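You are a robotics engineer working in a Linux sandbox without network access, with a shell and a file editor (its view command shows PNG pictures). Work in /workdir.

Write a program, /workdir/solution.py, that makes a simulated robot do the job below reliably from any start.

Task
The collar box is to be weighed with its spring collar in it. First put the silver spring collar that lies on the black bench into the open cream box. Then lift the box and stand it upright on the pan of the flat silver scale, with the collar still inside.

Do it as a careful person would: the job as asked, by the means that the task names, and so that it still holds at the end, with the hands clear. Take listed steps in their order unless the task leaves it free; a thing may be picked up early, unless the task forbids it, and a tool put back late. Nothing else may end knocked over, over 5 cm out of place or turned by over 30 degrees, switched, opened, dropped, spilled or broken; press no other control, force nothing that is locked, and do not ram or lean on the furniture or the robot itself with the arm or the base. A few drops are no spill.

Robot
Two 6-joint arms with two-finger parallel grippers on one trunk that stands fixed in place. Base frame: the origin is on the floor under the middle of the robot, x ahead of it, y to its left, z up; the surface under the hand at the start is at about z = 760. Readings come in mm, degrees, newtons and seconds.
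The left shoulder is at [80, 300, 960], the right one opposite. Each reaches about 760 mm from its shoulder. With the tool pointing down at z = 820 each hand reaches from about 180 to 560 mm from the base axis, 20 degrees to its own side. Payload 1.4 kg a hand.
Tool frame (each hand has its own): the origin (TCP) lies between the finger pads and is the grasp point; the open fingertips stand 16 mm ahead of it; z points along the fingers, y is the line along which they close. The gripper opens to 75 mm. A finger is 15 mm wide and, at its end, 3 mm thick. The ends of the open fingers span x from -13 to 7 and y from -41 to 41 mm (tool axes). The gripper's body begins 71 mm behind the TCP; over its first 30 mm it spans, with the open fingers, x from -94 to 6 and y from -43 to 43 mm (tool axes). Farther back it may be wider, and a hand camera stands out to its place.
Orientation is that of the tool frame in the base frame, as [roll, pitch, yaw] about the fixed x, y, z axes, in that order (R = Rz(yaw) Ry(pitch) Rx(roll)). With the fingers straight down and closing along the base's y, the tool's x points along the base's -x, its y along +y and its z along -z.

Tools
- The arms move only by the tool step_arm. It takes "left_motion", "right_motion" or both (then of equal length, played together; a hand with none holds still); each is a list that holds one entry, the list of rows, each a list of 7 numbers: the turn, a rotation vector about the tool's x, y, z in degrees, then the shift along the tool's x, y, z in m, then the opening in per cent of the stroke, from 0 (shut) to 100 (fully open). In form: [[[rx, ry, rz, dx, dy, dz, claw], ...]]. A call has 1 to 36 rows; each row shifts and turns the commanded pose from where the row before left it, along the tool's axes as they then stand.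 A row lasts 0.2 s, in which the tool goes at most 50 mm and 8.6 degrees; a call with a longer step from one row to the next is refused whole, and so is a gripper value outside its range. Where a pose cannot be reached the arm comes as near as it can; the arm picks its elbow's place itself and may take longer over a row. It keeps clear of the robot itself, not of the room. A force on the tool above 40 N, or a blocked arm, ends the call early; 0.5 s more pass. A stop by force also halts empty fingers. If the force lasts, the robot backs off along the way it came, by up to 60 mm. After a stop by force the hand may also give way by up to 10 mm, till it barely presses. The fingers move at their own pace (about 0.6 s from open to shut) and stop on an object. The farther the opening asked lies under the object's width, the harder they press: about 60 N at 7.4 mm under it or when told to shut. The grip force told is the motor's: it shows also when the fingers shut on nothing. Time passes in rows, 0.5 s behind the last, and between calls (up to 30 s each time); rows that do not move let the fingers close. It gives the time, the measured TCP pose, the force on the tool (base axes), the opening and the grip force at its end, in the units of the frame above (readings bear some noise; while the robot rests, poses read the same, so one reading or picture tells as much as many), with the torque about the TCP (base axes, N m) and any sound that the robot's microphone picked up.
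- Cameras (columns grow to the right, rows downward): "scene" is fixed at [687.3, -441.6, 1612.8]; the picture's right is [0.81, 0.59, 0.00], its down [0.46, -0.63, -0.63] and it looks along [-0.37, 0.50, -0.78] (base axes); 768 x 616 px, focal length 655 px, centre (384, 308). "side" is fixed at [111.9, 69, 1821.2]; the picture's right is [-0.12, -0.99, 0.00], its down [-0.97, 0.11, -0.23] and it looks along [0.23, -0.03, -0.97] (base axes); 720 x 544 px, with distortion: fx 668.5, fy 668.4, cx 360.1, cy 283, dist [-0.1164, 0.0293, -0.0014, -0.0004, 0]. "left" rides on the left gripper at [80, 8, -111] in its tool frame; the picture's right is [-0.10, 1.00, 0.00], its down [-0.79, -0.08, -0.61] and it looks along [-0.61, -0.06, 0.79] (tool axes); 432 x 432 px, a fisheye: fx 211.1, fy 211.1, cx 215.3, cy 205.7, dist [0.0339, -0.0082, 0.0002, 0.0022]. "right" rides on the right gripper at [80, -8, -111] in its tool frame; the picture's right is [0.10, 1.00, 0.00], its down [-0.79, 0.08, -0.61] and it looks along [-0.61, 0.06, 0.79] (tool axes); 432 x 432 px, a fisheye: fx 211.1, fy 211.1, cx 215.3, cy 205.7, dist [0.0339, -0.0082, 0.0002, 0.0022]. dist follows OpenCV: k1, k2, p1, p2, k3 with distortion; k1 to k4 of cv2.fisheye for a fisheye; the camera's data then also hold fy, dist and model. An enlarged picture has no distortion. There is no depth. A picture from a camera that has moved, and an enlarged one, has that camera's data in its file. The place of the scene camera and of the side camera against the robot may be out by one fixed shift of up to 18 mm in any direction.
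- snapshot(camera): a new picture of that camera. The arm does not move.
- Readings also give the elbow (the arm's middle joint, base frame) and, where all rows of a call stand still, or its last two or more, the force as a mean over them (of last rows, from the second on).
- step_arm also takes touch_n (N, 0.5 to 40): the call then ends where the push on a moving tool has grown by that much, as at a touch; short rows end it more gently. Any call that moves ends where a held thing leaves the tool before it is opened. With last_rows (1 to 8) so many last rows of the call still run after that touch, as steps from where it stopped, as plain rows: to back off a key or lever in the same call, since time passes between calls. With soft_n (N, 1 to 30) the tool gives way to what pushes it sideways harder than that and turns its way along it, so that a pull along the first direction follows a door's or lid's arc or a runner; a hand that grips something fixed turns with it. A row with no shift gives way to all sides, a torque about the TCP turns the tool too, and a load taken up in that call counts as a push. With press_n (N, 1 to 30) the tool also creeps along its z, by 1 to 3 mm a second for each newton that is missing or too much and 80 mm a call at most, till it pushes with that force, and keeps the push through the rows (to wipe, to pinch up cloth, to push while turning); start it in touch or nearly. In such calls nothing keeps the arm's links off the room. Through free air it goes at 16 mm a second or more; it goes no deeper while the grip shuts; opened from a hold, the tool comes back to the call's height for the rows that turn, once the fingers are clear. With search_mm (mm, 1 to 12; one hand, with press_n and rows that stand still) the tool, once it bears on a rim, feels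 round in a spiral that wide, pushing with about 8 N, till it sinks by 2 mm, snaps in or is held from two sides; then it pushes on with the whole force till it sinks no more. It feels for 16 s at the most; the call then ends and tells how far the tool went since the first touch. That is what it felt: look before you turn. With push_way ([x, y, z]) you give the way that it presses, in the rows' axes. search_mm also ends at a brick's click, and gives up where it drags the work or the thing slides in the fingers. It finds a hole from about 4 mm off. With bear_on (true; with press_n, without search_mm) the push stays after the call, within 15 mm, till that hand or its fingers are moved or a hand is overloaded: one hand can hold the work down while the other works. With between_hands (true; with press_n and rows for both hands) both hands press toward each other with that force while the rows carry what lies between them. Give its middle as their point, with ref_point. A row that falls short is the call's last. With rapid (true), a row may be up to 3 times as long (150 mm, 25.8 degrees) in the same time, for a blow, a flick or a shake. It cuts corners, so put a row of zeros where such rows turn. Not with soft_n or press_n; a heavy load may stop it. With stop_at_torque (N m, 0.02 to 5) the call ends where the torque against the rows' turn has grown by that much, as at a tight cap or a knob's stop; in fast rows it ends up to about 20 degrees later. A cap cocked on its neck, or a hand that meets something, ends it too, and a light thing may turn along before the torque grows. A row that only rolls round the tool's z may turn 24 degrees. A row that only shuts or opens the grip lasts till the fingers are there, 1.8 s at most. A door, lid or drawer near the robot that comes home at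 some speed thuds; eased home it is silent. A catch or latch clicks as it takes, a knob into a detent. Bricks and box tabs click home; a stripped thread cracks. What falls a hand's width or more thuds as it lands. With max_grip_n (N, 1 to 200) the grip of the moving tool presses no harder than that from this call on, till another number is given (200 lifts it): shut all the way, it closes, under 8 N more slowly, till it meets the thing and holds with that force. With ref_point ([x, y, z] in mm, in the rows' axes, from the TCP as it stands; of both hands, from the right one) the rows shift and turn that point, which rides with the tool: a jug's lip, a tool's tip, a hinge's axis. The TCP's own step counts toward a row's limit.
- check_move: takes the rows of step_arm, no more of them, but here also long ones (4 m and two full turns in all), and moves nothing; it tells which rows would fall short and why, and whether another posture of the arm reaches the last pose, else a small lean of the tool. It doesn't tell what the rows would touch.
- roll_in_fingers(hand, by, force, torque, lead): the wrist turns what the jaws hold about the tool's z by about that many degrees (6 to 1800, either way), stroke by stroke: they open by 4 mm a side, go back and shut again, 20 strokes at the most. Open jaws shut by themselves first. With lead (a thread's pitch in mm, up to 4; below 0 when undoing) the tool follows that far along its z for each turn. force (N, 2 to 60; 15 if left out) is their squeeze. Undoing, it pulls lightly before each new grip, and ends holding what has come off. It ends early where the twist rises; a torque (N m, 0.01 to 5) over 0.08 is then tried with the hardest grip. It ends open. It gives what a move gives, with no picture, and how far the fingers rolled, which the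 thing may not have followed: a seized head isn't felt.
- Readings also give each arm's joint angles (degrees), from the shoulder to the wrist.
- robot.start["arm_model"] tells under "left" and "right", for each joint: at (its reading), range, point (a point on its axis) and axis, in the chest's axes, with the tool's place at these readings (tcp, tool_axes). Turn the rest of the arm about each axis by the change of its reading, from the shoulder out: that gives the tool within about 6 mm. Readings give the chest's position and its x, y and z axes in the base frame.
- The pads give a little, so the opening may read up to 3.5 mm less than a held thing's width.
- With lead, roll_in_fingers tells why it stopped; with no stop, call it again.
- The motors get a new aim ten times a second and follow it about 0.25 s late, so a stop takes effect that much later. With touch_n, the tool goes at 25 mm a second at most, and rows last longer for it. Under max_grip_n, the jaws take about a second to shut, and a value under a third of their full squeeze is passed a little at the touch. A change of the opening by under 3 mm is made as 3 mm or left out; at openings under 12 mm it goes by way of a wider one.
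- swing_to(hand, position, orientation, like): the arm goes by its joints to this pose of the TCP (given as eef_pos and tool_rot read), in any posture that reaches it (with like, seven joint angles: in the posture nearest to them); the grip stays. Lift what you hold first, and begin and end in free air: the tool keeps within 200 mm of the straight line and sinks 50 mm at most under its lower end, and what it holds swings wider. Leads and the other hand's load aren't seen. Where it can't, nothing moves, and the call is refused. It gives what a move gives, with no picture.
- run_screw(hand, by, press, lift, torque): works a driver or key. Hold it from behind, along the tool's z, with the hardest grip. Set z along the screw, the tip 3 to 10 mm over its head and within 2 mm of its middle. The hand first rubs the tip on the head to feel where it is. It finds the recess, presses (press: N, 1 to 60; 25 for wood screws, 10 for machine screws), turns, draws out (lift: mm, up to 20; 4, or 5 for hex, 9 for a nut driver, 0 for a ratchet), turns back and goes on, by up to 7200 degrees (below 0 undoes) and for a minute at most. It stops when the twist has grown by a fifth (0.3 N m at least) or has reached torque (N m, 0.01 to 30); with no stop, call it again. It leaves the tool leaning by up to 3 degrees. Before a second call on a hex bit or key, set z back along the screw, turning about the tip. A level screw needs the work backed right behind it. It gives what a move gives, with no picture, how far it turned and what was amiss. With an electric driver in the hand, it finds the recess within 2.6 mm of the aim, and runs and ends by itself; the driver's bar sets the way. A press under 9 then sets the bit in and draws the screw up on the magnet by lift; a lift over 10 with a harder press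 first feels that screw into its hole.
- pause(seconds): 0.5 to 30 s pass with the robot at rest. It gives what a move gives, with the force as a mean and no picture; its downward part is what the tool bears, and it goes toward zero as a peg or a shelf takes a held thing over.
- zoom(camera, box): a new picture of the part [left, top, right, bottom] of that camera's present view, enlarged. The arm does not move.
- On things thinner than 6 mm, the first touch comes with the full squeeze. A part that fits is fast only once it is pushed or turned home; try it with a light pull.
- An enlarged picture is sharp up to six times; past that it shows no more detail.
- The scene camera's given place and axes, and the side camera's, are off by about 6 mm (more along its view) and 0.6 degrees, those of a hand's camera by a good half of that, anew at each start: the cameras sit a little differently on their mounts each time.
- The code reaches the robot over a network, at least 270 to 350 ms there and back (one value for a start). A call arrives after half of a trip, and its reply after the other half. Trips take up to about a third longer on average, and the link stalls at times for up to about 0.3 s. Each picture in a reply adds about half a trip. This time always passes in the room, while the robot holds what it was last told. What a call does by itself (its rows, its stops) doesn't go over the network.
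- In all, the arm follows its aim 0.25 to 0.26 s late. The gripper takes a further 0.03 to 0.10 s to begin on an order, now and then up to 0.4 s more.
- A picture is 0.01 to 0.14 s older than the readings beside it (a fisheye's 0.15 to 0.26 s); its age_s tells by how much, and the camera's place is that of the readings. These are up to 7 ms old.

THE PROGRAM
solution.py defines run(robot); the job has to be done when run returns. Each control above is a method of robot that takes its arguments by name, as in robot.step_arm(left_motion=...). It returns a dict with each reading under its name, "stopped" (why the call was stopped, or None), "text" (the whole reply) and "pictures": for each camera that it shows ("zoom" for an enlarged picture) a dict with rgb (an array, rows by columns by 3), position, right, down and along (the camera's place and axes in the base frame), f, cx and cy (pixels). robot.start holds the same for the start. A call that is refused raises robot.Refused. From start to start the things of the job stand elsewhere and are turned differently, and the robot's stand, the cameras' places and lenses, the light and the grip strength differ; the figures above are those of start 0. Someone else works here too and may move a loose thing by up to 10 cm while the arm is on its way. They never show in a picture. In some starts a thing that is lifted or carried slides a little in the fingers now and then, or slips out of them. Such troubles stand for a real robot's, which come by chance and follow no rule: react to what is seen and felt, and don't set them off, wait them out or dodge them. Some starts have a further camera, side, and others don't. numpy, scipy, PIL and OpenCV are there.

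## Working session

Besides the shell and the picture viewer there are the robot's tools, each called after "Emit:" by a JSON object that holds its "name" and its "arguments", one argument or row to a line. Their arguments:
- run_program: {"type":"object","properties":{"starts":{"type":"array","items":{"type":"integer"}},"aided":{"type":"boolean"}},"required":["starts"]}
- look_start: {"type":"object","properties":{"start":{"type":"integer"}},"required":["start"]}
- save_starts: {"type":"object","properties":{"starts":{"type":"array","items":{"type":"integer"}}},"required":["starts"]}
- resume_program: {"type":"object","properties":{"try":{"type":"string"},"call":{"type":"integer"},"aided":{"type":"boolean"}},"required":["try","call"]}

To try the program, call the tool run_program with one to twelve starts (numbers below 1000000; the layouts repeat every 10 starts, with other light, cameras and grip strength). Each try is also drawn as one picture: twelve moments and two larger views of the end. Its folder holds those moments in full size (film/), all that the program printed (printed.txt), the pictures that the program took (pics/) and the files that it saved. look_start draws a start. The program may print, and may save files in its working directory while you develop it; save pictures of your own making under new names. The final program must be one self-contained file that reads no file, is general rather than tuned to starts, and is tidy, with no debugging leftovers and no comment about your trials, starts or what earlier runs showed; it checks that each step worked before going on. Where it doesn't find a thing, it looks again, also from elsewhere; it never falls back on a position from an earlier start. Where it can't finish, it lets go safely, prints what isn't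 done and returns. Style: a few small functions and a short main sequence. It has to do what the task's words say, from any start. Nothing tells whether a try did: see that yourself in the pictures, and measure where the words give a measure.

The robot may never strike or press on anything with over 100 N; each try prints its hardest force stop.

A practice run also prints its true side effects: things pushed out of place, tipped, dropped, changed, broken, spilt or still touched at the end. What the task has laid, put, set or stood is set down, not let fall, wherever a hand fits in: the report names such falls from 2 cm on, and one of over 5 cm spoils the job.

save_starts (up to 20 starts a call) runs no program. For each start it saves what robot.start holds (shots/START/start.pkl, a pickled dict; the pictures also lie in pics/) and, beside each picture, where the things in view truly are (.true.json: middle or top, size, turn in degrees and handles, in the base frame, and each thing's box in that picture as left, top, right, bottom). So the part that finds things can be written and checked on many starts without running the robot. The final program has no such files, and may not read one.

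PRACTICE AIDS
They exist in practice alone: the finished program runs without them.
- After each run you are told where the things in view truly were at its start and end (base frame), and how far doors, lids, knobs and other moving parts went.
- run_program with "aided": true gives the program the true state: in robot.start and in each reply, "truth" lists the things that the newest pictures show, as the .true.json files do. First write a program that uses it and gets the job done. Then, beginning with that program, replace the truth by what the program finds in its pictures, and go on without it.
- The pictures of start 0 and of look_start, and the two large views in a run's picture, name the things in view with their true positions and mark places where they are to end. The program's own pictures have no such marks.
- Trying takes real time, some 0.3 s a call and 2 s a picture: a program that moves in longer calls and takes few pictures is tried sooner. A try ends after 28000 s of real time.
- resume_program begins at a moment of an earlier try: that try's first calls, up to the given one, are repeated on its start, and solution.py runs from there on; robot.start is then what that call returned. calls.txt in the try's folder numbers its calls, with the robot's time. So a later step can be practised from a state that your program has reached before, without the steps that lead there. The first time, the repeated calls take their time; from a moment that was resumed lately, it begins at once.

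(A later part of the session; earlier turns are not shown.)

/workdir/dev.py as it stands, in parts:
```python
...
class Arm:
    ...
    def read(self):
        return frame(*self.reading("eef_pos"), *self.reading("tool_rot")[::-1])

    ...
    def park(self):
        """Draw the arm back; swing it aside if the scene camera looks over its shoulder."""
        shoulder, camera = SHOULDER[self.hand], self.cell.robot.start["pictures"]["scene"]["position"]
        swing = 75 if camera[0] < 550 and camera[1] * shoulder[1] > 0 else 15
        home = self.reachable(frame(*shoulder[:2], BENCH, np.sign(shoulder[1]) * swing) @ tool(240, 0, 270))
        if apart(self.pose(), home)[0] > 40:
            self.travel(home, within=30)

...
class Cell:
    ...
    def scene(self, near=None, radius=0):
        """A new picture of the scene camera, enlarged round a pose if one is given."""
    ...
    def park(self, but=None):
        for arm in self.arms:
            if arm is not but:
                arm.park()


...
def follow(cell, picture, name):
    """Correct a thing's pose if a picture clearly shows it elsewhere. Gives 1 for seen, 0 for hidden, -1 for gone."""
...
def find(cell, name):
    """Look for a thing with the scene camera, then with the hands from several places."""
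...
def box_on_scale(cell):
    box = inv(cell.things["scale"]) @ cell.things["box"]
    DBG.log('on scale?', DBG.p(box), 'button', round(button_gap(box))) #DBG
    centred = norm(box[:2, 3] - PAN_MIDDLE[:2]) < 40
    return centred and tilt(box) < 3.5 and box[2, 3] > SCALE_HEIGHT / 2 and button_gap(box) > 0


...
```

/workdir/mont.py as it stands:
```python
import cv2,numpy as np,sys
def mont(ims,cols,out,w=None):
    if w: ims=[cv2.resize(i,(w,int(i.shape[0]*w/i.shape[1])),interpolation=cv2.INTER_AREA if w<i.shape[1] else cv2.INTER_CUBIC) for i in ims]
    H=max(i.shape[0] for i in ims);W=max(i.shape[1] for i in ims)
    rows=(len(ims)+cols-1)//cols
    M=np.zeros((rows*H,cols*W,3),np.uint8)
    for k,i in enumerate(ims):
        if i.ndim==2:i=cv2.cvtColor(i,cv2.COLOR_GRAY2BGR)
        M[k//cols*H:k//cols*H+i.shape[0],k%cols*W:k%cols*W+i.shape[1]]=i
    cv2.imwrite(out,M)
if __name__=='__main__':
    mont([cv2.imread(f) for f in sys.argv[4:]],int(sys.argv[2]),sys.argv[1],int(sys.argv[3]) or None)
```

```bash
cd /workdir && sed -n 420,780p dev.py
```

```text
            pose = a + share * (b - a)
            pose[:3, :3] = a[:3, :3] @ Rotation.from_rotvec(share * turn).as_matrix()
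            result.append(pose)
    return np.array(result)


def leaned_into_reach(hand, pose, slack=0):
    """A pose as read, with the fingers pointed outward just as far as the arm needs to get there."""
    radial, leans = frame(*pose[:3, 3], heading(pose[:3, 3] - SHOULDER[hand])), np.arange(60)
    choices = radial @ frame(pitch=-leans) @ inv(radial) @ pose
    return choices[np.argmax(posture(hand, choices)[0].clip(max=slack) - 0.7 * leans)]


# ---------------------------------------------------------------- the robot

class Arm:
    """One arm, moved and read in true poses."""

    def __init__(self, cell, hand):
        self.cell, self.hand = cell, hand
        self.shift, self.skew, self.mount = np.eye(4), np.eye(4), np.eye(4)
        self.aim, self.opening = self.read(), STROKE
        self.collar, self.taken_at = None, None

    def reading(self, name):
        return self.cell.readings[f"{self.hand}_{name}"]

    def read(self):
        return frame(*self.reading("eef_pos"), *self.reading("tool_rot")[::-1])

    def as_true(self, read):
        wrist = wrist_frame(self.hand, read)
        return self.shift @ wrist @ self.skew @ inv(wrist) @ read

    def as_read(self, pose):
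        pose = inv(self.shift) @ pose
        wrist = wrist_frame(self.hand, pose)
        return wrist @ inv(self.skew) @ inv(wrist) @ pose

    def pose(self):
        return self.as_true(self.read())

    def slack(self, pose):
        return posture(self.hand, self.as_read(pose))[0]

    def reachable(self, pose):
        return self.as_true(leaned_into_reach(self.hand, self.as_read(pose), 12))

    def balls(self, pose, opening, collar=None):
        """Balls round the hand, the arm and the collar, if its pose in the tool frame is given."""
        parts = [placed(pose, hand_balls(opening)), placed(self.shift, posture(self.hand, self.as_read(pose))[2])]
        return np.concatenate(parts + ([] if collar is None else [placed(pose @ collar, COLLAR_BALLS)]), -2)

    def send(self, aims):
        """Command these poses, one a row; tells whether the arm followed them to the end."""
        for first in range(0, len(aims), 36):
            chunk = aims[first:first + 36]
            changes = inv([self.aim, *chunk[:-1]]) @ chunk
            turns = Rotation.from_matrix(changes[:, :3, :3]).as_rotvec(degrees=True)
            rows = np.c_[turns, changes[:, :3, 3] / 1000, [100 * self.opening / STROKE] * len(chunk)]
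            reply = self.cell.ask("step_arm", **{f"{self.hand}_motion": [rows.tolist()]})
            DBG.log(' ', self.hand, len(chunk), DBG.p(self.pose(), 1), 'F', np.round(self.reading('force')), 'w', self.reading('width'), self.reading('gripper_force'), self.cell.readings['stopped'] or '', [l[:150] for l in self.cell.readings['text'].split('\n') if 'reach' in l or 'sound' in l or 'heard' in l] or '') #DBG
            self.aim = chunk[-1]
            distance, angle = apart(self.aim, self.read())
            fell_short = "out of reach" in reply["text"] and (distance > 35 or angle > 12)
            if reply["stopped"] or fell_short:
                DBG.log('NOTE lost', round(distance), round(angle)) #DBG
                self.aim = self.read()
                return False
        return True

    def move(self, goals, mm=25, unload=False):
        """Go through the goals. The command keeps its lead over the soft joints, unless told to unload."""
        read = self.read()
        lead = frame(*self.aim[:3, 3]) @ inv(frame(*read[:3, 3]))
        turn = inv(read) @ inv(lead) @ self.aim
        aims = [lead @ goal @ turn for goal in steps([read, *map(self.as_read, goals)], mm)[1:]]
        if unload:
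            aims[-1:] = [self.as_read(goals[-1])]
        return self.send(steps([self.aim, *(leaned_into_reach(self.hand, aim) for aim in aims)], 1.3 * mm, 8)[1:])

    def settle(self, goals, mm=25, within=2.5):
        """Go through the goals, then correct what is left of the way to the last."""
        DBG.log('to', DBG.p(goals[-1], 1)) #DBG
        free = self.move(goals, mm)
        for _ in range(2):
            if free and apart(self.pose(), goals[-1])[0] > within:
                free = self.move(goals[-1:], mm)
        return free

    def travel(self, goal, within=4):
        """Go to a goal in free air, as high as it takes to clear the box."""
        start, goal, box = self.pose(), self.reachable(goal), self.cell.things.get("box")
        twists = [posture(self.hand, self.as_read(pose))[1] for pose in (start, goal)]
        lowest = max(start[2, 3], goal[2, 3], BENCH + 80)
        for top in np.arange(lowest, max(lowest + 1, BENCH + 330), 20):
            corners = [raised(pose, top - pose[2, 3]) for pose in (start, goal)]
            if abs(twists[0] - twists[1]) > 150:
                middle = (corners[0][:3, 3] + corners[1][:3, 3]) / 2
                corners.insert(1, tool(*middle, heading(middle - SHOULDER[self.hand])))
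            route = np.array([self.reachable(pose) for pose in steps([start, *corners, goal])])
            gaps = [np.inf] if box is None else box_gap(box, self.balls(route, self.opening, self.collar))
            if min(gaps) >= min(35, gaps[0] - 3, gaps[-1] - 3):
                break
        return self.settle([*route[1:-1], goal], within=within)

    def park(self):
        """Draw the arm back; swing it aside if the scene camera looks over its shoulder."""
        shoulder, camera = SHOULDER[self.hand], self.cell.robot.start["pictures"]["scene"]["position"]
        swing = 75 if camera[0] < 550 and camera[1] * shoulder[1] > 0 else 15
        home = self.reachable(frame(*shoulder[:2], BENCH, np.sign(shoulder[1]) * swing) @ tool(240, 0, 270))
        if apart(self.pose(), home)[0] > 40:
            self.travel(home, within=30)

    def grip(self, opening):
        """Open or shut the fingers; gives the width that they reach."""
        self.opening = opening
        if opening:
            self.collar, self.taken_at = None, None
        self.send([self.aim] * 3)
        return self.reading("width")

    def holds(self):
        """Whether something is still between the fingers, given a moment to shut on it again."""
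        if self.taken_at is not None and self.reading("gripper_force") < 10:
            self.grip(0)
        if self.reading("width") < 2:
            self.collar, self.taken_at = None, None
        return self.taken_at is not None

    def calibrated(self, picture, read, width, doubt):
        """This hand's picture with its true camera pose; learns the readings' error from the bench."""
        picture, error = moved(prepared(picture), read @ self.mount @ inv(read)), self.as_true(read) @ inv(read)
        mask_hand(picture, read, width)
        error = register(moved(picture, error), self.cell.reference, doubt) @ error
        wrist = wrist_frame(self.hand, read)
        self.shift = frame(*(error @ wrist - wrist)[:3, 3])
        self.skew = inv(wrist) @ inv(self.shift) @ error @ wrist
        return moved(picture, error)

    def look(self):
        picture = self.cell.ask("snapshot", camera=self.hand)["pictures"][self.hand]
        return self.calibrated(picture, self.read(), self.reading("width"), 6)


class Cell:
    """The robot with its arms, the scene camera and the poses of the things as last seen."""

    def __init__(self, robot):
        self.robot, self.readings, self.things = robot, robot.start, {}
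        DBG.rig = type('R', (), {'now': property(lambda s: self.readings)})() #DBG
        self.scene_error, self.reference = np.eye(4), None
        self.arms = [Arm(self, hand) for hand in ("right", "left")]

    def ask(self, control, **arguments):
        """Call one of the robot's controls and keep the readings that it gives."""
        reply = getattr(self.robot, control)(**arguments)
        DBG.truth(reply) if control != 'step_arm' else 0 #DBG
        self.readings = {**self.readings, **reply}
        return reply

    def scene(self, near=None, radius=0):
        """A new picture of the scene camera, enlarged round a pose if one is given."""
        if near is None:
            picture = self.ask("snapshot", camera="scene")["pictures"]["scene"]
        else:
            size = np.array(self.reference["grey"].shape[::-1])
            half = np.minimum(radius * self.reference["f"] / norm(near[:3, 3] - self.reference["position"]), size / 2)
            middle = project(self.reference, near[:3, 3] + 40 * UP).clip(half, size - half)
            part = [int(pixel) for pixel in (*(middle - half), *(middle + half))]
            picture = self.ask("zoom", camera="scene", box=part)["pictures"]["zoom"]
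        picture = moved(prepared(picture), self.scene_error)
        for arm in self.arms:
            mask_balls(picture, arm.balls(arm.pose(), arm.opening))
        return picture

    def park(self, but=None):
        for arm in self.arms:
            if arm is not but:
                arm.park()


# ---------------------------------------------------------------- finding the things

DOUBT = {"box": (6, 6, 8, 2, 3, 3), "scale": (4, 4, 2, 2, 0, 0), "collar": (4, 4, 1.5, 4, 0, 0)}


def round_about(pose, mm=130):
    return pose[:2, 3] + np.array([[-mm], [mm]])


def stayed(pose, expected):
    distance, angle = apart(pose, expected)
    return distance < 20 and angle < 10


def calibrate(cell):
    """Park the arms; set the scene camera by the box's size, the hands' cameras by the fingers and the bench."""
    first = [(cell.robot.start["pictures"][arm.hand], arm.read(), arm.reading("width")) for arm in cell.arms]
    cell.park()
    cell.reference = cell.scene()
    box, match = best_fit(cell, cell.reference, "box", WORK_AREA, (8, 8, 15, 2, 0, 0), enlarge=True)
    if match > GOOD_MATCH:
        cell.scene_error = frame(z=BENCH - box[2, 3])
        cell.reference = moved(cell.reference, cell.scene_error)
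    for arm, (picture, read, width) in zip(cell.arms, first):
        arm.mount = inv(fit(prepared(picture), "fingers", read, (3, 2.5, 4, 0, 0, 0))[0]) @ read
        arm.calibrated(picture, read, width, 22)


def unblocked(cell, picture, name):
    return picture if name == "box" or "box" not in cell.things else without_box(picture, cell.things["box"])


def best_fit(cell, picture, name, area, doubt, enlarge):
    """The pose and match of the likeliest place for a thing within an area of a picture."""
    facing, fits = cell.things.get(name, np.eye(4))[:3, 0], []
    for guess in sweep(unblocked(cell, picture, name), name, area, BENCH, heading(facing), 3):
        view = cell.scene(guess, 240) if enlarge else picture
        fits.append(fit(unblocked(cell, view, name), name, guess, doubt))
        if fits[-1][1] > GOOD_MATCH + 0.2:
            break
    return max(fits, key=lambda found: found[1] + 0.05 * found[0][:3, 0] @ facing)


def spot(cell, picture, name, area, least=GOOD_MATCH, enlarge=False):
    """Look for a thing within an area of a picture; keeps its pose and tells whether it was there."""
    pose, match = best_fit(cell, picture, name, area, DOUBT[name], enlarge)
    if match > least:
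        cell.things[name] = pose
    return match > least


def follow(cell, picture, name):
    """Correct a thing's pose if a picture clearly shows it elsewhere. Gives 1 for seen, 0 for hidden, -1 for gone."""
    known, view = cell.things[name], unblocked(cell, picture, name)
    pose, match = fit(view, name, known, DOUBT[name])
    share = in_view(view, name, pose)
    agreement = match * (0.4 + 0.6 * share) / max(share, 0.01)
    verdict = 0 if share < 0.12 else 1 if agreement > 0.55 else -1
    if match > GOOD_MATCH and apart(pose, known)[0] > 6:
        cell.things[name] = pose
    least = max(match + 0.15, 0.35 if verdict < 0 else GOOD_MATCH)
    if (verdict < 1 or agreement < 0.75) and spot(cell, picture, name, round_about(known), least):
        DBG.log('NOTE followed', name, DBG.p(inv(known) @ cell.things[name])) #DBG
        return 1
    DBG.log('NOTE gone' if verdict < 0 else 'follow', name, verdict, '%.2f' % agreement) #DBG
    return verdict


def find(cell, name):
    """Look for a thing with the scene camera, then with the hands from several places."""
    cell.park()
    if spot(cell, cell.scene(), name, WORK_AREA, enlarge=True):
        return
    for arm in cell.arms[::1 if name == "collar" else -1]:
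        side = np.sign(SHOULDER[arm.hand][1])
        for x, y in ((400, 300), (520, 300), (420, 120), (400, 430)):
            view, box = arm.reachable(tool(x, side * y, BENCH + 150)), cell.things.get("box")
            if box is None or box_gap(box, arm.balls(view, arm.opening, arm.collar)) < 40:
                view = raised(view, 110)
            arm.travel(view, within=30)
            if spot(cell, arm.look(), name, WORK_AREA, GOOD_MATCH + 0.1):
                return arm.park()
        arm.park()
    raise GiveUp(f"the {name} was not found")


def box_stayed(cell, picture):
    """Check the box with the scene camera and in a hand's picture; tells whether it stands as expected."""
    expected = cell.things["box"]
    if follow(cell, cell.scene(expected, 300), "box") + follow(cell, picture, "box") < 0:
        find(cell, "box")
        return False
    pose, match = fit(picture, "box", cell.things["box"], (5, 5, 4, 1.5, 1, 1))
    if match > GOOD_MATCH:
        cell.things["box"] = pose
    return stayed(cell.things["box"], expected)


def collar_in_box(cell, first):
    """Look into the box for the collar, with one hand and, failing that, with the other."""
    for arm in sorted(cell.arms, key=lambda arm: arm is not first):
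        box = cell.things["box"]
        view = frame(*box[:3, 3], heading(box[:3, 3] - SHOULDER[arm.hand])) @ tool(-30, 0, BOX_HEIGHT + 70)
        if arm.slack(arm.reachable(view)) < 0:
            continue
        arm.travel(view, within=30)
        picture = arm.look()
        box, _ = fit(picture, "box", box, DOUBT["box"])
        guess, = sweep(within_box(picture, box), "collar", round_about(box, 110), box[2, 3] + BOX_FLOOR)
        _, match = fit(within_box(picture, box), "collar", guess, (4, 4, 4, 4, 6, 6))
        DBG.log('NOTE in box %.2f' % match) #DBG
        arm.park()
        if match > GOOD_MATCH:
            return True
    return False


def crowding(cell, name, pose):
    """By how many mm a thing at this pose would be nearer to the others than is handy."""
    things = {**cell.things, name: pose}
    wishes = [("box", BOX_RIM, "scale", 15), ("box", BOX_RIM, "collar", 70), ("scale", SCALE_TOP, "collar", 50)]
    return sum((wanted - outside(apply(inv(things[a]) @ things[b], EDGES[b][::3, 0]), *shape).min(-1)).clip(0)
               for a, shape, b, wanted in wishes if name in (a, b) and a in things and b in things)


def free_place(cell, name, y, yaw):
    """A pose on the bench, near y and in easy reach, at which a thing is clear of the others."""
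    if "scale" not in cell.things:
        find(cell, "scale")
    ahead, aside = np.mgrid[0:150:10, -250:251:10].reshape(2, -1)
    nearest = min(apply(pose, EDGES[thing][:, 0])[:, 0].min() for thing, pose in cell.things.items())
    places = frame(max(470, nearest + 50) + ahead, y + aside, BENCH, yaw)
    return places[np.argmin(np.hypot(2 * ahead, aside) + 20 * crowding(cell, name, places))]


# ---------------------------------------------------------------- the collar

RING_WIDTH, RELEASE, LEAST_ROOM = 60, 70, -4


def collar_grip(turn, lean, roll):
    """The tool's pose in the collar's frame: astride the ring, with the fingertips just over the bench."""
    tip = frame(np.clip(lean / 4 - 3, -12, 6), 0, 16)
    return frame(yaw=turn) @ tool(0, 0, 3.5, 0, lean, roll) @ inv(tip)


def resting(box, held, x, y, yaw, lean, roll):
    """A tool pose in the box, as low as the held collar and the fingertips allow."""
    pose = tool(x, y, 0, yaw, lean, roll)
    balls = np.concatenate([placed(pose @ held, COLLAR_BALLS), placed(pose, hand_balls(RELEASE)[:8])], -2)
    return box @ raised(pose, BOX_FLOOR - (balls[..., 2] - balls[..., 3]).min(-1))


def room(arm, box, pose, opening, held=None):
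    """The mm that a pose has to spare: to the box, to the bench and to the arm's limits."""
    balls = arm.balls(pose, opening, held)
    body = balls[..., 8:len(hand_balls(0)), :]
    return np.min([box_gap(box, balls, hollow=held is not None), (body[..., 2] - body[..., 3]).min(-1) - BENCH,
                   arm.slack(pose) + 8], 0)


def drop_score(arm, box, held, *values):
    """How roomy a way of laying the collar on the box's floor is, less for one that lays it askew."""
    pose = resting(box, held, *values)
    middle = apply(inv(box) @ pose @ held, [(14, 0, 11)])[..., 0, :]
    askew, within = middle[..., 2] - 11 - BOX_FLOOR, -outside(middle, *BOX_FOOT)
    return np.min([room(arm, box, pose, RELEASE, held), within.clip(max=25), 32 - 2 * askew], 0) - 0.2 * askew


def box_ends(arm, box):
    """The turns of the tool in the box's frame that lay the hand lengthwise in it."""
    toward = heading(box[:3, 3] - SHOULDER[arm.hand]) - heading(box[:3, 0])
    return [end for end in (0, 180) if abs(wrap(end - toward)) < 118]


def plan_pick(cell, things, for_box=True):
    """The room to spare, and the arm and grip with which the collar is best picked up and, if asked, laid in."""
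    collar, box, plans = things["collar"], things["box"], []
    for arm, flip in itertools.product(cell.arms, (0, 180)):
```

```bash
cd /workdir && sed -n 780,1114p dev.py; cat t/occ.py
```

```text
    for arm, flip in itertools.product(cell.arms, (0, 180)):
        def score(turn, lean, roll, *drop):
            grip = collar_grip(flip + turn, lean, roll)
            margins = [room(arm, box, collar @ grip, STROKE), arm.slack(raised(collar @ grip, 70)) + 20,
                       55 - 2 * abs(turn), 30 - 4 * abs(roll), 85 - 1.5 * abs(lean - 10)]
            if for_box:
                margins.append(drop_score(arm, box, inv(grip), *drop))
            return np.min(margins, 0) - 0.03 * abs(lean - 15)

        for end in box_ends(arm, box) if norm(collar[:2, 3] - SHOULDER[arm.hand][:2]) < 800 else ():
            values, margin = search(score, [0, 25, 0, 0, 0, end, 25, 0], [12, 15, 3, 35, 15, 10, 18, 10], 600, 14)
            plans.append((margin, arm, collar_grip(flip + values[0], *values[1:3])))
            DBG.log('pick plan', arm.hand, flip, end, round(margin, 1), np.round(values)) #DBG
    if not plans:
        raise GiveUp("the collar is out of reach")
    return max(plans, key=lambda plan: plan[0])


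def plan_drop(arm, box):
    """The room to spare, and the tool's way (in the box's frame) from over the box to where the collar lies in it."""
    values, margin = max((search(lambda *v: drop_score(arm, box, arm.collar, *v),
                                 [0, 0, end, 25, 0], [35, 15, 10, 18, 10], 500, 10) for end in box_ends(arm, box)),
                         key=lambda found: found[1])
    way = [resting(box, arm.collar, *values)]
    while box_gap(box, arm.balls(way[-1], RELEASE, arm.collar)) < 30 and len(way) < 14:
        def score(x, y, *turn):
            pose = nudged(way[-1], x, y, 25, *turn)
            effort = 0.004 * (x * x + y * y) + 0.01 * np.square(turn).sum(0)
            return room(arm, box, pose, RELEASE, arm.collar).clip(max=30) - effort

        x, y, *turn = search(score, np.zeros(5), [6, 6, 3, 4, 4], 200, 5)[0]
        way.append(nudged(way[-1], x, y, 25, *turn))
    DBG.log('drop plan', round(margin, 1), np.round(values), np.round(room(arm, box, np.array(way), RELEASE, arm.collar))) #DBG
    return margin, inv(box) @ np.array(way[::-1])


def approach_collar(cell, arm, grip):
    """Bring the hand over the collar and look; tells whether it and the box are still as expected."""
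    collar, box, arm.opening = cell.things["collar"], cell.things["box"], STROKE
    for back in (50, 35, 20, 0):
        view = raised(collar @ grip @ frame(z=-back), 80 - 0.8 * back)
        if box_gap(box, arm.balls(steps([view, raised(collar @ grip, 32)], 10), STROKE)).min() > 15:
            break
    cell.park(but=arm)
    if not arm.travel(view):
        return False
    follow(cell, cell.scene(box, 300), "box")
    if not spot(cell, arm.look(), "collar", round_about(collar)):
        del cell.things["collar"]
        return False
    return stayed(cell.things["collar"], collar) and stayed(cell.things["box"], box)


def pick_collar(cell, arm, grip):
    """Go down astride the ring, shut and lift; tells whether the collar is in the hand."""
    goal = cell.things.pop("collar") @ grip
    free = all(arm.settle([raised(goal, mm)], 10, 2) for mm in (32, 22)) and arm.move([goal], 6) and arm.move([goal])
    if free and arm.pose()[2, 3] < goal[2, 3] + 8 and abs(arm.grip(0) - RING_WIDTH) < 9:
        arm.collar, arm.taken_at = inv(grip), goal
    else:
        arm.grip(STROKE)
    arm.move([arm.reachable(raised(goal, 70))], 12)
    return arm.holds()


def collar_stayed(arm, picture):
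    """See how the collar sits in the hand; tells whether that is as expected."""
    expected = arm.pose() @ arm.collar
    seen, match = fit(picture, "collar", expected, (4, 1.5, 4, 4, 10, 2))
    DBG.log('NOTE held', DBG.p(inv(expected) @ seen), '%.2f' % match) #DBG
    if match > GOOD_MATCH:
        arm.collar = inv(arm.pose()) @ seen
    return stayed(arm.pose() @ arm.collar, expected)


def lower_collar(arm, way):
    """Take the collar down into the box, open if it has got to the floor, and draw the hand out."""
    for part, within in zip(np.array_split(way, 3), (3, 3, 2)):
        if not (arm.settle(part, 12, within) and arm.holds()):
            break
    if arm.holds() and arm.pose()[2, 3] < way[-1][2, 3] + 15:
        arm.grip(RELEASE)
    arm.move([pose for pose in way[::-1] if pose[2, 3] > arm.pose()[2, 3] + 10] or way[:1], 12)


def deliver_collar(cell, arm):
    """Carry the collar to the box and lay it in, or put it back if that cannot be done. The hand ends empty."""
    collar_stayed(arm, arm.look())
    for _ in range(5):
        if not arm.holds():
            return
        margin, way = plan_drop(arm, cell.things["box"])
        if margin < LEAST_ROOM:
            break
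        if arm.travel(cell.things["box"] @ way[0]):
            picture = arm.look()
            if arm.holds() and all([collar_stayed(arm, picture), box_stayed(cell, picture)]):
                lower_collar(arm, cell.things["box"] @ way)
    if arm.holds():
        put_down(arm, arm.taken_at)


def bring_collar_nearer(cell, helps):
    """Lay the collar where the hand has more freedom to take it, if that helps; tells whether it was worth a try."""
    collar = cell.things["collar"]
    margin, arm, grip = plan_pick(cell, cell.things, for_box=False)
    place = free_place(cell, "collar", 0.85 * SHOULDER[arm.hand][1], heading(collar[:3, 0]))
    margin = min(margin, room(arm, cell.things["box"], place @ grip, STROKE))
    if margin < 0 or apart(place, collar)[0] < 50 or not helps(collar=place):
        return False
    if approach_collar(cell, arm, grip) and pick_collar(cell, arm, grip):
        put_down(arm, place @ grip)
    return True


def put_collar_in_box(cell):
    """Pick the collar up and lay it in, until it is seen inside the box."""
    def helps(**change):
        return plan_pick(cell, {**cell.things, **change})[0] > margin - 2

    for attempt in range(10):
        find(cell, "box")
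        if "collar" not in cell.things:
            find(cell, "collar")
        margin, arm, grip = plan_pick(cell, cell.things)
        awkward = margin < 8 - attempt or attempt == 5
        if awkward and (bring_box_nearer(cell, helps) or bring_collar_nearer(cell, helps)):
            continue
        if margin < LEAST_ROOM:
            raise GiveUp("the hand has no room to take the collar into the box")
        if approach_collar(cell, arm, grip) and pick_collar(cell, arm, grip):
            deliver_collar(cell, arm)
            if collar_in_box(cell, arm):
                return
    raise GiveUp("the collar could not be put into the box")


# ---------------------------------------------------------------- the box

CARRY_HEIGHT, GRIP_DEPTH, BOX_OPENING = 58, 34, 50


def box_grip(wall, flip, along, lean):
    """The tool's pose in the box's frame when it pinches a long wall."""
    return frame(yaw=wall) @ frame(along, 91, BOX_HEIGHT - GRIP_DEPTH, roll=-5) @ tool(yaw=flip, lean=lean)


def aloft(box):
    """The box's pose, level and at the height at which it is carried."""
    return frame(*box[:2, 3], BENCH + CARRY_HEIGHT, heading(box[:3, 0]))


def plan_carry(cell, base, cost, stretch):
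    """The slack in reach, and the best arm, grip and goal (in the frame of base) for moving the box.

    cost judges the goals; the first grasp may lie out of easy reach by stretch mm.
    """
    start, yaw, plans = aloft(cell.things["box"]), heading((inv(base) @ cell.things["box"])[:3, 0]), []
    for arm, wall, flip in itertools.product(cell.arms, (0, 180), (0, 180)):
        def slack(along, lean, x, y, turn):
            grip, goal = box_grip(wall, flip, along, lean), base @ frame(x, y, CARRY_HEIGHT, yaw + turn)
            halfway = nudged(start, *(goal[..., :3, 3] - start[:3, 3]).T / 2, turn / 2)
            camera = box_gap(np.eye(4), placed(grip, hand_balls(40)[8:]))
            return np.min([arm.slack(start @ grip) + stretch, arm.slack(halfway @ grip) + stretch / 2,
                           arm.slack(goal @ grip), 3 * camera - 10], 0)

        def score(along, lean, x, y, turn):
            strain = arm.slack(start @ box_grip(wall, flip, along, lean)).clip(max=15)
            return (2 * slack(along, lean, x, y, turn).clip(max=18) + 0.3 * strain - 0.006 * along ** 2
                    - 0.03 * abs(lean - 20) - 0.05 * abs(turn) - cost(frame(x, y, 0, yaw + turn)))

        values, merit = search(score, [0, 20, 15, 0, 0], [25, 20, 25, 25, 50], 500, 12)
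        DBG.log('carry plan', arm.hand, wall, flip, round(merit), round(float(slack(*values))), np.round(values)) if merit > -150 else 0 #DBG
        goal = frame(*values[2:4], 0, yaw + values[4])
        plans.append((merit, slack(*values), arm, box_grip(wall, flip, *values[:2]), goal))
    return max(plans, key=lambda plan: plan[0])[1:]


def let_go(arm, opening):
    arm.grip(opening)
    arm.move([arm.reachable(raised(arm.pose(), mm)) for mm in (GRIP_DEPTH + 22, GRIP_DEPTH + 55)], 12)


def button_gap(box):
    """The mm between the tare button and the foot of a box whose pose is given in the scale's frame."""
    return outside(apply(inv(box), [TARE_BUTTON])[..., 0, :], *BOX_FOOT) - 9


def next_stop(cell, arm, grip, stop, place):
    """The carried box's pose one leg nearer to a place: round the tare button, as far as the arm reaches."""
    scale = cell.things["scale"]
    stops = scale @ frame(x=np.arange(0, 80, 4)) @ inv(scale) @ steps([stop, aloft(place)], 75, 30)[1]
    slack, gaps = arm.slack(stops @ grip), button_gap(inv(scale) @ stops).clip(max=15)
    return stops[np.where(slack >= min(12, slack[0]), gaps, -np.inf).argmax()]


def watch_box(cell, arm, grip):
    """See where the carried box hangs; gives the picture, the grip as it is now and whether that is firm."""
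    expected = arm.pose() @ inv(grip)
    picture = cell.scene(expected, 330)
    seen, match = fit(picture, "box", expected, (5, 5, 7, 2, 3, 3))
    if match < GOOD_MATCH:
        seen, match = fit(picture, "box", expected, (12, 12, 15, 5, 8, 8))
    cell.things["box"] = seen if match > GOOD_MATCH else expected
    grip, pried_open = inv(cell.things["box"]) @ arm.pose(), arm.reading("width") > 10
    return picture, grip, grip[2, 3] < BOX_HEIGHT - 7 and (match > GOOD_MATCH or not pried_open)


def lower_box(cell, arm, grip):
    """Lower the box straight down onto whatever is under it."""
    pose = arm.pose()
    over_scale = outside(apply(inv(cell.things["scale"]), [pose[:3, 3]])[0], *SCALE_TOP) < 15
    arm.move([raised(pose, BENCH + over_scale * SCALE_HEIGHT + grip[2, 3] - pose[2, 3])], 5, unload=True)


def carry_box(cell, arm, planned, destination):
    """Carry the box to destination(picture), or back if that gives None. With a poor hold it is set down early."""
    origin, grip, lost = cell.things["box"], planned, False
    stops = [aloft(origin)]
    for _ in range(14):
        free = arm.settle([stop @ grip for stop in stops[-2:]], 10, within=6)
        if not arm.holds():
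            return
        picture, grip, firm = watch_box(cell, arm, grip)
        DBG.log('grip', DBG.p(grip, 1)) #DBG
        place = None if lost else destination(picture)
        if place is None:
            place, lost = origin, True
        if stayed(stops[-1], aloft(place)):
            if arm.settle([raised(place, 10) @ grip], 8, within=3):
                arm.move([raised(place, -3) @ grip], 5, unload=True)
                return
            break
        handy = len(stops) == 1 or (tilt(grip @ inv(planned)) < 10 and arm.slack(aloft(place) @ grip) > -15)
        if not (free and firm and handy) and button_gap(inv(cell.things["scale"]) @ cell.things["box"]) > 5:
            DBG.log('NOTE early', free, DBG.p(grip, 1), round(tilt(grip @ inv(planned)))) #DBG
            break
        stops.append(next_stop(cell, arm, grip, stops[-1], place))
    lower_box(cell, arm, grip)


def move_box(cell, arm, grip, destination):
    """Pinch the box's wall, carry it if it is in the hand, and let go."""
    cell.park(but=arm)
    arm.opening = BOX_OPENING
    if not (arm.travel(raised(cell.things["box"] @ grip, GRIP_DEPTH + 45)) and box_stayed(cell, arm.look())):
        return
    goal = cell.things["box"] @ grip
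    if arm.settle([arm.reachable(raised(goal, mm)) for mm in (GRIP_DEPTH + 22, 0)], 12) and 4 < arm.grip(0) < 20:
        arm.taken_at = arm.pose()
        carry_box(cell, arm, grip, destination)
    let_go(arm, BOX_OPENING)


def bring_box_nearer(cell, helps=lambda box: True):
    """Stand the box where both arms reach it well, if that helps; tells whether it was worth a try."""
    def cost(goal):
        askew = abs(wrap(2 * heading(goal[..., :3, 0]))) / 2
        away, inward = norm(goal[..., :2, 3], axis=-1), (-goal[..., 0, 3]).clip(0)
        return 0.15 * away + 0.3 * askew + 3 * inward + 3 * crowding(cell, "box", place @ goal)

    place = free_place(cell, "box", 0, 10)
    slack, arm, grip, goal = plan_carry(cell, place, cost, 90)
    distance, angle = apart(place @ goal, cell.things["box"])
    feasible = slack > -10 and crowding(cell, "box", place @ goal) < 15
    if not (feasible and (distance > 35 or angle > 20) and helps(box=place @ goal)):
        return False
    move_box(cell, arm, grip, lambda picture: place @ goal)
    return True


def off_pan(box):
    """How badly a box pose in the scale's frame misses the pan's middle or crowds the tare button."""
    return 0.02 * np.square(box[..., :2, 3] - PAN_MIDDLE[:2]).sum(-1) + 3 * (20 - button_gap(box)).clip(0)


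def box_on_scale(cell):
    box = inv(cell.things["scale"]) @ cell.things["box"]
    DBG.log('on scale?', DBG.p(box), 'button', round(button_gap(box))) #DBG
    centred = norm(box[:2, 3] - PAN_MIDDLE[:2]) < 40
    return centred and tilt(box) < 3.5 and box[2, 3] > SCALE_HEIGHT / 2 and button_gap(box) > 0


def stand_box_on_scale(cell):
    """Carry the box to the pan, until it is seen to stand there with the arms parked."""
    def destination(picture):
        if follow(cell, picture, "scale") + follow(cell, arm.look(), "scale") >= 0:
            return cell.things["scale"] @ raised(on_pan, SCALE_HEIGHT)
        return None

    for _ in range(12):
        find(cell, "box")
        if "scale" not in cell.things or follow(cell, cell.scene(cell.things["scale"], 300), "scale") < 0:
            find(cell, "scale")
        if box_on_scale(cell):
            return
        slack, arm, grip, on_pan = plan_carry(cell, cell.things["scale"], off_pan, 25)
        if slack < 8 and bring_box_nearer(cell):
            continue
        if slack < -15:
            raise GiveUp("no arm can carry the box to the scale")
        move_box(cell, arm, grip, destination)
    raise GiveUp("the box could not be stood on the scale")


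# ---------------------------------------------------------------- the job

def put_down(arm, pose):
    """Bring what the hand holds to this pose of the hand and let go of it."""
    arm.travel(raised(pose, CARRY_HEIGHT))
    arm.look()
    arm.settle([pose], 8)
    let_go(arm, BOX_OPENING if arm.collar is None else STROKE)


def clear_away(cell):
    """Put back whatever is still held and park the arms."""
    for arm in cell.arms:
        if arm.holds():
            put_down(arm, arm.taken_at)
    cell.park()


def run(robot):
    cell = Cell(robot)
    left_to_do = ["putting the collar into the box", "standing the box on the scale"]
    try:
        calibrate(cell)
        put_collar_in_box(cell)
        left_to_do.pop(0)
        stand_box_on_scale(cell)
    except (GiveUp, robot.Refused) as trouble:
        print(f"Not done: {' and '.join(left_to_do)} ({trouble})")
        clear_away(cell)
    DBG.log('end') #DBG
import sys; sys.path.insert(0,'/workdir')
import glob,json,numpy as np
from lib import truth
from dev import *
cams={}
for f in glob.glob('runs/*/pics/000_scene.json')+glob.glob('shots/*/pics/000_scene.json'):
    k=int(f.split('/')[1].split('start')[-1]); cams[k]=np.array(json.load(open(f))['position'])
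def balls(hand,pose): return np.concatenate([placed(pose,hand_balls(75)),posture(hand,pose)[2]],-2)
def hidden(eye,B,pts):
    a,b=pts-eye,B[:,:3]-eye
    a/=norm(a,axis=1,keepdims=True)
    return (norm(np.cross(a[:,None],b),axis=-1)<B[:,3]+8).any(1).mean()
def home(hand,swing,r,z,lean):
    s=SHOULDER[hand]; return leaned_into_reach(hand,frame(*s[:2],0,np.sign(s[1])*swing)@tool(r,0,z,0,lean),12)
def pts(k):
    t=truth(k%10);c=t['spring collar'];b=t['A-marked box'];s=t['kitchen scale']
    S=frame(*s['centre'][:2],BENCH,s['yaw']+90)
    return [apply(frame(*b['centre'][:2],BENCH,b['yaw']),EDGES['box'][:,0]),apply(S@frame(18,0,18,-40),EDGES['box'][:,0]),apply(S,EDGES['scale'][:,0]),apply(frame(*c['centre'][:2],BENCH,c['yaw'])@frame(-32,0,0),EDGES['collar'][:,0])]
if __name__=='__main__':
  C=[(15,240,1030,0),(75,240,1030,0),(90,240,1030,0),(45,340,1000,0),(75,340,1000,0),(75,400,1000,20),(15,300,1000,60),(45,300,1000,60),(75,300,1000,60)]
  print([(c,round(float(posture('right',home('right',*c))[0]))) for c in C])
  for k,e in sorted(cams.items(),key=lambda kv:kv[1][0]):
    if e[0]>560: continue
    hand='left' if e[1]>0 else 'right'
    print('%4d'%k,np.round(e).astype(int),' | '.join(''.join(str(min(9,int(10*hidden(e,balls(hand,home(hand,*c)),p)+.5))) for p in pts(k)) for c in C))
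```

```bash
cd /workdir && cp t/final_v6.py solution.py && python3 - <<'E'
s=open('dev.py').read()
old='''        find(cell, "box")
        if "scale" not in cell.things or follow(cell, cell.scene(cell.things["scale"], 300), "scale") < 0:
            find(cell, "scale")
        if box_on_scale(cell):
'''
new='''        cell.park()
        for name, least in (("box", 1), ("scale", 0)):
            if name not in cell.things or follow(cell, cell.scene(cell.things[name], 300), name) < least:
                find(cell, name)
        if box_on_scale(cell):
'''
assert old in s
s=s.replace(old,new)
open('dev.py','w').write(s)
E
cat dbg.py; cat sm.py; sed -n 1,200p ts.py
```

```text
class DBG:
    n = 0; f = None; rig = None; recs = []
    @classmethod
    def log(c, *a):
        if c.f is None: c.f = open('log.txt', 'w')
        print('%5.1f' % (c.rig.now['clock'] if c.rig else 0), *a, file=c.f, flush=True)
    @staticmethod
    def p(T, tool=False):
        if T is None: return 'None'
        R = T[:3, :3] @ (np.diag([-1., 1, -1]) if tool else np.eye(3))
        r, p, y = Rotation.from_matrix(R).as_euler('xyz', degrees=True)
        return '[%.0f %.0f %.0f | %.1f %.1f %.1f]' % (*T[:3, 3], y, -p if tool else p, r)
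    @classmethod
    def fit(c, name, pics, E, project, apply, a, b, match, spread, vis):
        c.n += 1
        ims = []
        for p in pics:
            im = p['rgb'][:, :, ::-1].copy(); im[p['clear'] < .5] //= 2
            for T, col in ((a, (255, 0, 0)), (b, (0, 0, 255))):
                for u in project(p, apply(T, E[:, 0])):
                    if abs(u).max() < 1e4: cv2.circle(im, (int(round(u[0])), int(round(u[1]))), 1, col, -1)
            ims.append(cv2.resize(im, (im.shape[1] * 432 // im.shape[0], 432), interpolation=cv2.INTER_AREA))
        cv2.imwrite('fit%02d_%s.jpg' % (c.n, name), np.hstack(ims))
        import pickle
        pickle.dump((name, [{k: (v > .5 if k == 'clear' else v) for k, v in p.items() if k != 'grey'} for p in pics], a, b, spread), open('fit%02d.pkl' % c.n, 'wb'))
        c.log('fit', c.n, name, c.p(a), '->', c.p(b), '%.2f' % match, 'hand' if pics[-1].get('model') else 'zoom', 'vis %.2f' % vis)
    @classmethod
    def truth(c, reply):
        for t in reply.get('truth') or []:
            if 'size' in t and 'centre' in t and t['name'].split()[-1] in ('box', 'collar', 'scale') and 'soft' not in t['name']:
                s = (t['name'].split()[-1], t['centre'], t['yaw'], t['tilt'], t['foot_top_z'][0])
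                if s not in c.recs[-6:]: c.recs.append(s); c.log('      TRUTH', *s)
#!/usr/bin/env python3
# summary of runs: sm.py 007
import sys,re,glob
for d in sorted(glob.glob(f'runs/{sys.argv[1]}_start*'),key=lambda d:int(d.split('start')[1])):
    try: L=[l.rstrip() for l in open(d+'/log.txt')]
    except Exception as e: print(d,e); continue
    out=[];last={};held=None;lastw={}
    for l in L:
        t=l.split()[0]
        m=re.match(r'\s*\S+   (left|right) \d+ \[(.*?)\] F \[(.*?)\] w (\S+) (\S+)(.*)',l)
        if m:
            h,w,g,rest=m[1],float(m[4]),float(m[5]),m[6].strip()
            F=[float(x) for x in m[3].split()]
            if g>20 and held is None: held=h; out.append(f'{t}:G{h[0]}{w:.0f}')
            elif held==h and (g<20 or abs(w-lastw[h])>2.5):
                out.append(f'{t}:w{w:.0f}/{g:.0f}')
                if g<20: held=None; last={k:v for k,v in last.items() if k=='scale'}
            lastw[h]=w
            if rest: out.append(f'{t}:!{rest[:70]}')
            if sum(f*f for f in F)**.5>20: out.append(f'{t}:F{sum(f*f for f in F)**.5:.0f}')
        elif 'TRUTH' in l:
            k=l.split()[2]; p=eval(l[l.index('['):l.index(']')+1]); yaw=float(l.split(']')[1].split()[0])
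            if k in last and (held is None or k=='scale') and max(abs(a-b) for a,b in zip(p,last[k][0]))>2.5:
                out.append(f'{t}:MOVED {k} {[round(a-b) for a,b in zip(p,last[k][0])]} {yaw-last[k][1]:.0f}')
            if held is None or k=='scale': last[k]=(p,yaw)
        elif re.search('on scale|wires|drop plan|NOTE',l): out.append(t+':'+re.sub(r'\s+',' ',' '.join(l.split()[1:]).split(' [')[0] if 'drop' in l else ' '.join(l.split()[1:])))
    print(d.split('/')[1],L[-1].split()[0],'|',' '.join(out)[:900])
"""kinematic dry run on random layouts: perfect tracking and perception; reports least gaps by phase"""
import os,sys,inspect
os.environ['OMP_NUM_THREADS']='1';os.environ['OPENBLAS_NUM_THREADS']='1'
from lib import truth,start
import dev
exec(open('dbg.py').read(),dev.__dict__)
from dev import *
V='-v' in sys.argv
dev.DBG.log=classmethod(lambda c,*a:print('   ',*a) if V else 0)
P=dev.DBG.p
class W: pass
def setup(k):
    i=k%10; t=truth(i);c=t['spring collar'];b=t['A-marked box'];s=t['kitchen scale']
    T0=dict(collar=frame(*c['centre'][:2],BENCH,c['yaw'])@frame(-32,0,0),box=frame(*b['centre'][:2],BENCH,b['yaw']),scale=frame(*s['centre'][:2],BENCH,s['yaw']+90))
    r=np.random.default_rng(k)
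    while True:
        T=dict(T0)
        if k>=10:
            for n in T: T[n]=nudged(T[n],*r.uniform(-10,10,2),0,r.uniform(-1,1)*{'collar':180 if k>=1000 else 25,'box':10,'scale':10}[n])
            n=list(T)[r.integers(3)]; d=r.uniform(0,6.28); m=r.uniform(40,100); T[n]=nudged(T[n],m*np.cos(d),m*np.sin(d),0)
        g=lambda a,sh,b:outside(apply(inv(T[a])@T[b],EDGES[b][:,0]),*sh).min()
        if k<10 or (g('box',BOX_RIM,'collar')>5 and g('box',BOX_RIM,'scale')>-5 and g('scale',SCALE_TOP,'collar')>5): break
    W.T=T; W.held=None; W.log={}; W.rows=0; W.inbox=None; W.seq=[]
    return Cell(type('R',(),{'start':start(i)}))
def note(key,v):
    ph='/'.join(f.function for f in inspect.stack(0)[::-1] if f.function in PH)
    ph=ph.split('/'); ph='/'.join(ph[-2:])
    if v<W.log.get((key,ph),1e9): W.log[key,ph]=v
PH={'approach_collar','pick_collar','lower_collar','deliver_collar','put_down','collar_in_box','move_box','carry_box','let_go','park','travel'}
def send(self,aims):
    T=W.T
    if not len(aims): return True
    aims=np.array(aims); W.rows+=len(aims)
    mine=W.held and W.held[0] is self
    note('slack',posture(self.hand,aims)[0].min())
    other=[a for a in self.cell.arms if a is not self][0]
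    B=self.balls(aims,self.opening if self.opening else 60 if mine and W.held[1]=='collar' else 10,W.held[2] if mine and W.held[1]=='collar' else None)
    O=other.balls(other.pose(),75)
    note('arms',(norm(B[:,:,None,:3]-O[:,:3],axis=-1)-B[:,:,None,3]-O[:,3]).min())
    if mine and W.held[1]=='box':
        boxes=aims@W.held[2]
        note('box-arm2',box_gap(boxes,np.broadcast_to(O,(len(aims),)+O.shape)).min())
        note('box-own',box_gap(boxes,B[:,8:],True).min())
        feet=apply(boxes,EDGES['box'][-30:,0])
        sc=apply(inv(T['scale']),feet)
        if inspect.stack(0)[2].function!='carry_box': note('box-scale',corner_gap(outside(sc,*SCALE_TOP),sc[...,2]-18).min())
        T['box']=boxes[-1]
    else:
        note('box',box_gap(T['box'],B,True).min())
        if mine: T['collar']=aims[-1]@W.held[2]
    note('bench',(B[:,8:len(hand_balls(0)),2]-B[:,8:len(hand_balls(0)),3]).min()-BENCH)
    sc=apply(inv(T['scale']),B[...,:3]); note('scale',(corner_gap(outside(sc,*SCALE_TOP),sc[...,2]-18)-B[...,3]).min())
    self.aim=aims[-1]
    R=dict(self.cell.readings); R[self.hand+'_eef_pos']=aims[-1][:3,3]; R[self.hand+'_tool_rot']=Rotation.from_matrix(aims[-1][:3,:3]).as_euler('xyz',degrees=True)
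    self.cell.readings=R
    return True
def grip(self,opening):
    self.opening=opening; R=self.cell.readings=dict(self.cell.readings); w=opening
    if opening:
        self.collar,self.taken_at=None,None
        if W.held and W.held[0] is self:
            p=W.T[W.held[1]]; W.seq.append(W.held[1][0]+self.hand[0])
            if W.held[1]=='collar': W.inbox=outside(apply(inv(W.T['box']),[p[:3,3]])[0],*BOX_MOUTH)<0
            else: W.T['box']=frame(*p[:2,3],BENCH+18*(p[2,3]>BENCH+9),heading(p[:3,0]))
            W.held=None
    else:
        n='collar' if self.pose()[2,3]<BENCH+60 else 'box'; W.held=(self,n,inv(self.pose())@W.T[n]); w=60 if n=='collar' else 10
    R[self.hand+'_width']=w; R[self.hand+'_gripper_force']=50
    return w
Arm.send=send; Arm.grip=grip; Arm.look=lambda s:None; Cell.scene=lambda s,*a:None
def find(cell,n): cell.park(); cell.things[n]=W.T[n]
dev.find=find; dev.follow=lambda *a:1; dev.spot=lambda *a:True; dev.box_stayed=lambda *a:True; dev.collar_stayed=lambda *a:True
dev.within_box=lambda *a:None; dev.sweep=lambda *a:[np.eye(4)]
dev.fit=lambda p,n,pose,d:(W.T[n],1. if n=='box' or W.inbox else 0.)
LIM={'slack':-1,'arms':30,'box-arm2':20,'box-own':0,'box-scale':3,'box':3,'bench':3,'scale':5}
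def job(k):
    cell=setup(k); d=' '.join('%s(%d %d %d)'%(n[0],*W.T[n][:2,3],heading(W.T[n][:3,0])) for n in W.T); res='ok'
    try: cell.park(); dev.put_collar_in_box(cell); dev.stand_box_on_scale(cell)
    except GiveUp as e: res='FAIL '+str(e)
    bad=['%s@%s %.0f'%(*key,v) for key,v in W.log.items() if v<LIM[key[0]]]
    return '%d %s %s rows %d %s | %s'%(k,res,' '.join(W.seq),W.rows,d,'; '.join(bad)), bool(bad) or res!='ok'
if __name__=='__main__':
    import multiprocessing as mp
    with mp.Pool(2) as pool:
        n=0
        for r,bad in pool.imap(job,range(int(sys.argv[1]),int(sys.argv[2]))):
            n+=1
            if bad or '-a' in sys.argv: print(r,flush=True)
        print(n,'done')
```

```bash
cd /workdir && python3 t/occ.py; python3 mont.py v/a.png 3 640 shots/760/pics/000_scene.png shots/730/pics/000_scene.png shots/750/pics/000_scene.png shots/720/pics/000_scene.png runs/022_start500/pics/000_scene.png shots/708/pics/000_scene.png
```

```text
[((15, 240, 1030, 0), 14), ((75, 240, 1030, 0), 14), ((90, 240, 1030, 0), 14), ((45, 340, 1000, 0), 15), ((75, 340, 1000, 0), 15), ((75, 400, 1000, 20), 70), ((15, 300, 1000, 60), 89), ((45, 300, 1000, 60), 89), ((75, 300, 1000, 60), 89)]
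 760 [-789  834 1792] 5320 | 5320 | 6520 | 3430 | 2530 | 3530 | 8439 | 7529 | 7649
 730 [-434  596 1719] 6530 | 5740 | 5740 | 0550 | 0670 | 0660 | 5620 | 5557 | 6659
  20 [-419  701 2239] 3630 | 1460 | 1370 | 0570 | 0360 | 0470 | 1440 | 0570 | 1260
 100 [-367  552 1816] 5640 | 3770 | 3780 | 0570 | 0570 | 0580 | 1530 | 2650 | 3462
 720 [-310  621 1816] 6520 | 4650 | 4670 | 0660 | 0580 | 0580 | 2620 | 1650 | 2480
  10 [-169 -723 1782] 6127 | 3007 | 2000 | 1009 | 0003 | 0003 | 1009 | 1005 | 0040
 750 [-157  445 1548] 6650 | 5960 | 4870 | 0690 | 0570 | 0580 | 2640 | 2670 | 3492
 500 [-120 -538 1422] 9540 | 9540 | 9549 | 1009 | 0009 | 2009 | 7297 | 6499 | 6799
  35 [  40 -528 1958] 0009 | 0000 | 0000 | 0000 | 0000 | 0000 | 0000 | 0000 | 0000
 288 [  94 -840 2060] 5270 | 0000 | 0000 | 3009 | 0000 | 0000 | 4020 | 1000 | 0000
 455 [ 106 -719 1866] 2002 | 0000 | 0000 | 0000 | 0000 | 0000 | 0000 | 0000 | 0000
 755 [ 127 -694 1896] 1002 | 0000 | 0000 | 0000 | 0000 | 0000 | 0000 | 0000 | 0000
 608 [ 131 -644 1766] 8380 | 0000 | 0000 | 3009 | 0000 | 0000 | 4010 | 1000 | 0000
   5 [ 145 -924 2255] 0000 | 0000 | 0000 | 0000 | 0000 | 0000 | 0000 | 0000 | 0000
 105 [ 200 -177 2138] 0000 | 0000 | 0000 | 0000 | 0000 | 0000 | 0000 | 0000 | 0000
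 707 [ 270 -646 1600] 3000 | 0000 | 0000 | 0000 | 0000 | 0000 | 0000 | 0000 | 0000
 708 [ 322 -906 2050] 4160 | 0000 | 0000 | 1005 | 0000 | 0000 | 3000 | 0000 | 0000
 118 [ 440 -729 1748] 4030 | 0000 | 0000 | 0000 | 0000 | 0000 | 1000 | 0000 | 0000
 555 [ 498 -710 1488] 0000 | 0000 | 0000 | 0000 | 0000 | 0000 | 0000 | 0000 | 0000
 139 [ 548 -768 1455] 0000 | 0000 | 0000 | 0000 | 0000 | 0000 | 0000 | 0000 | 0000
```

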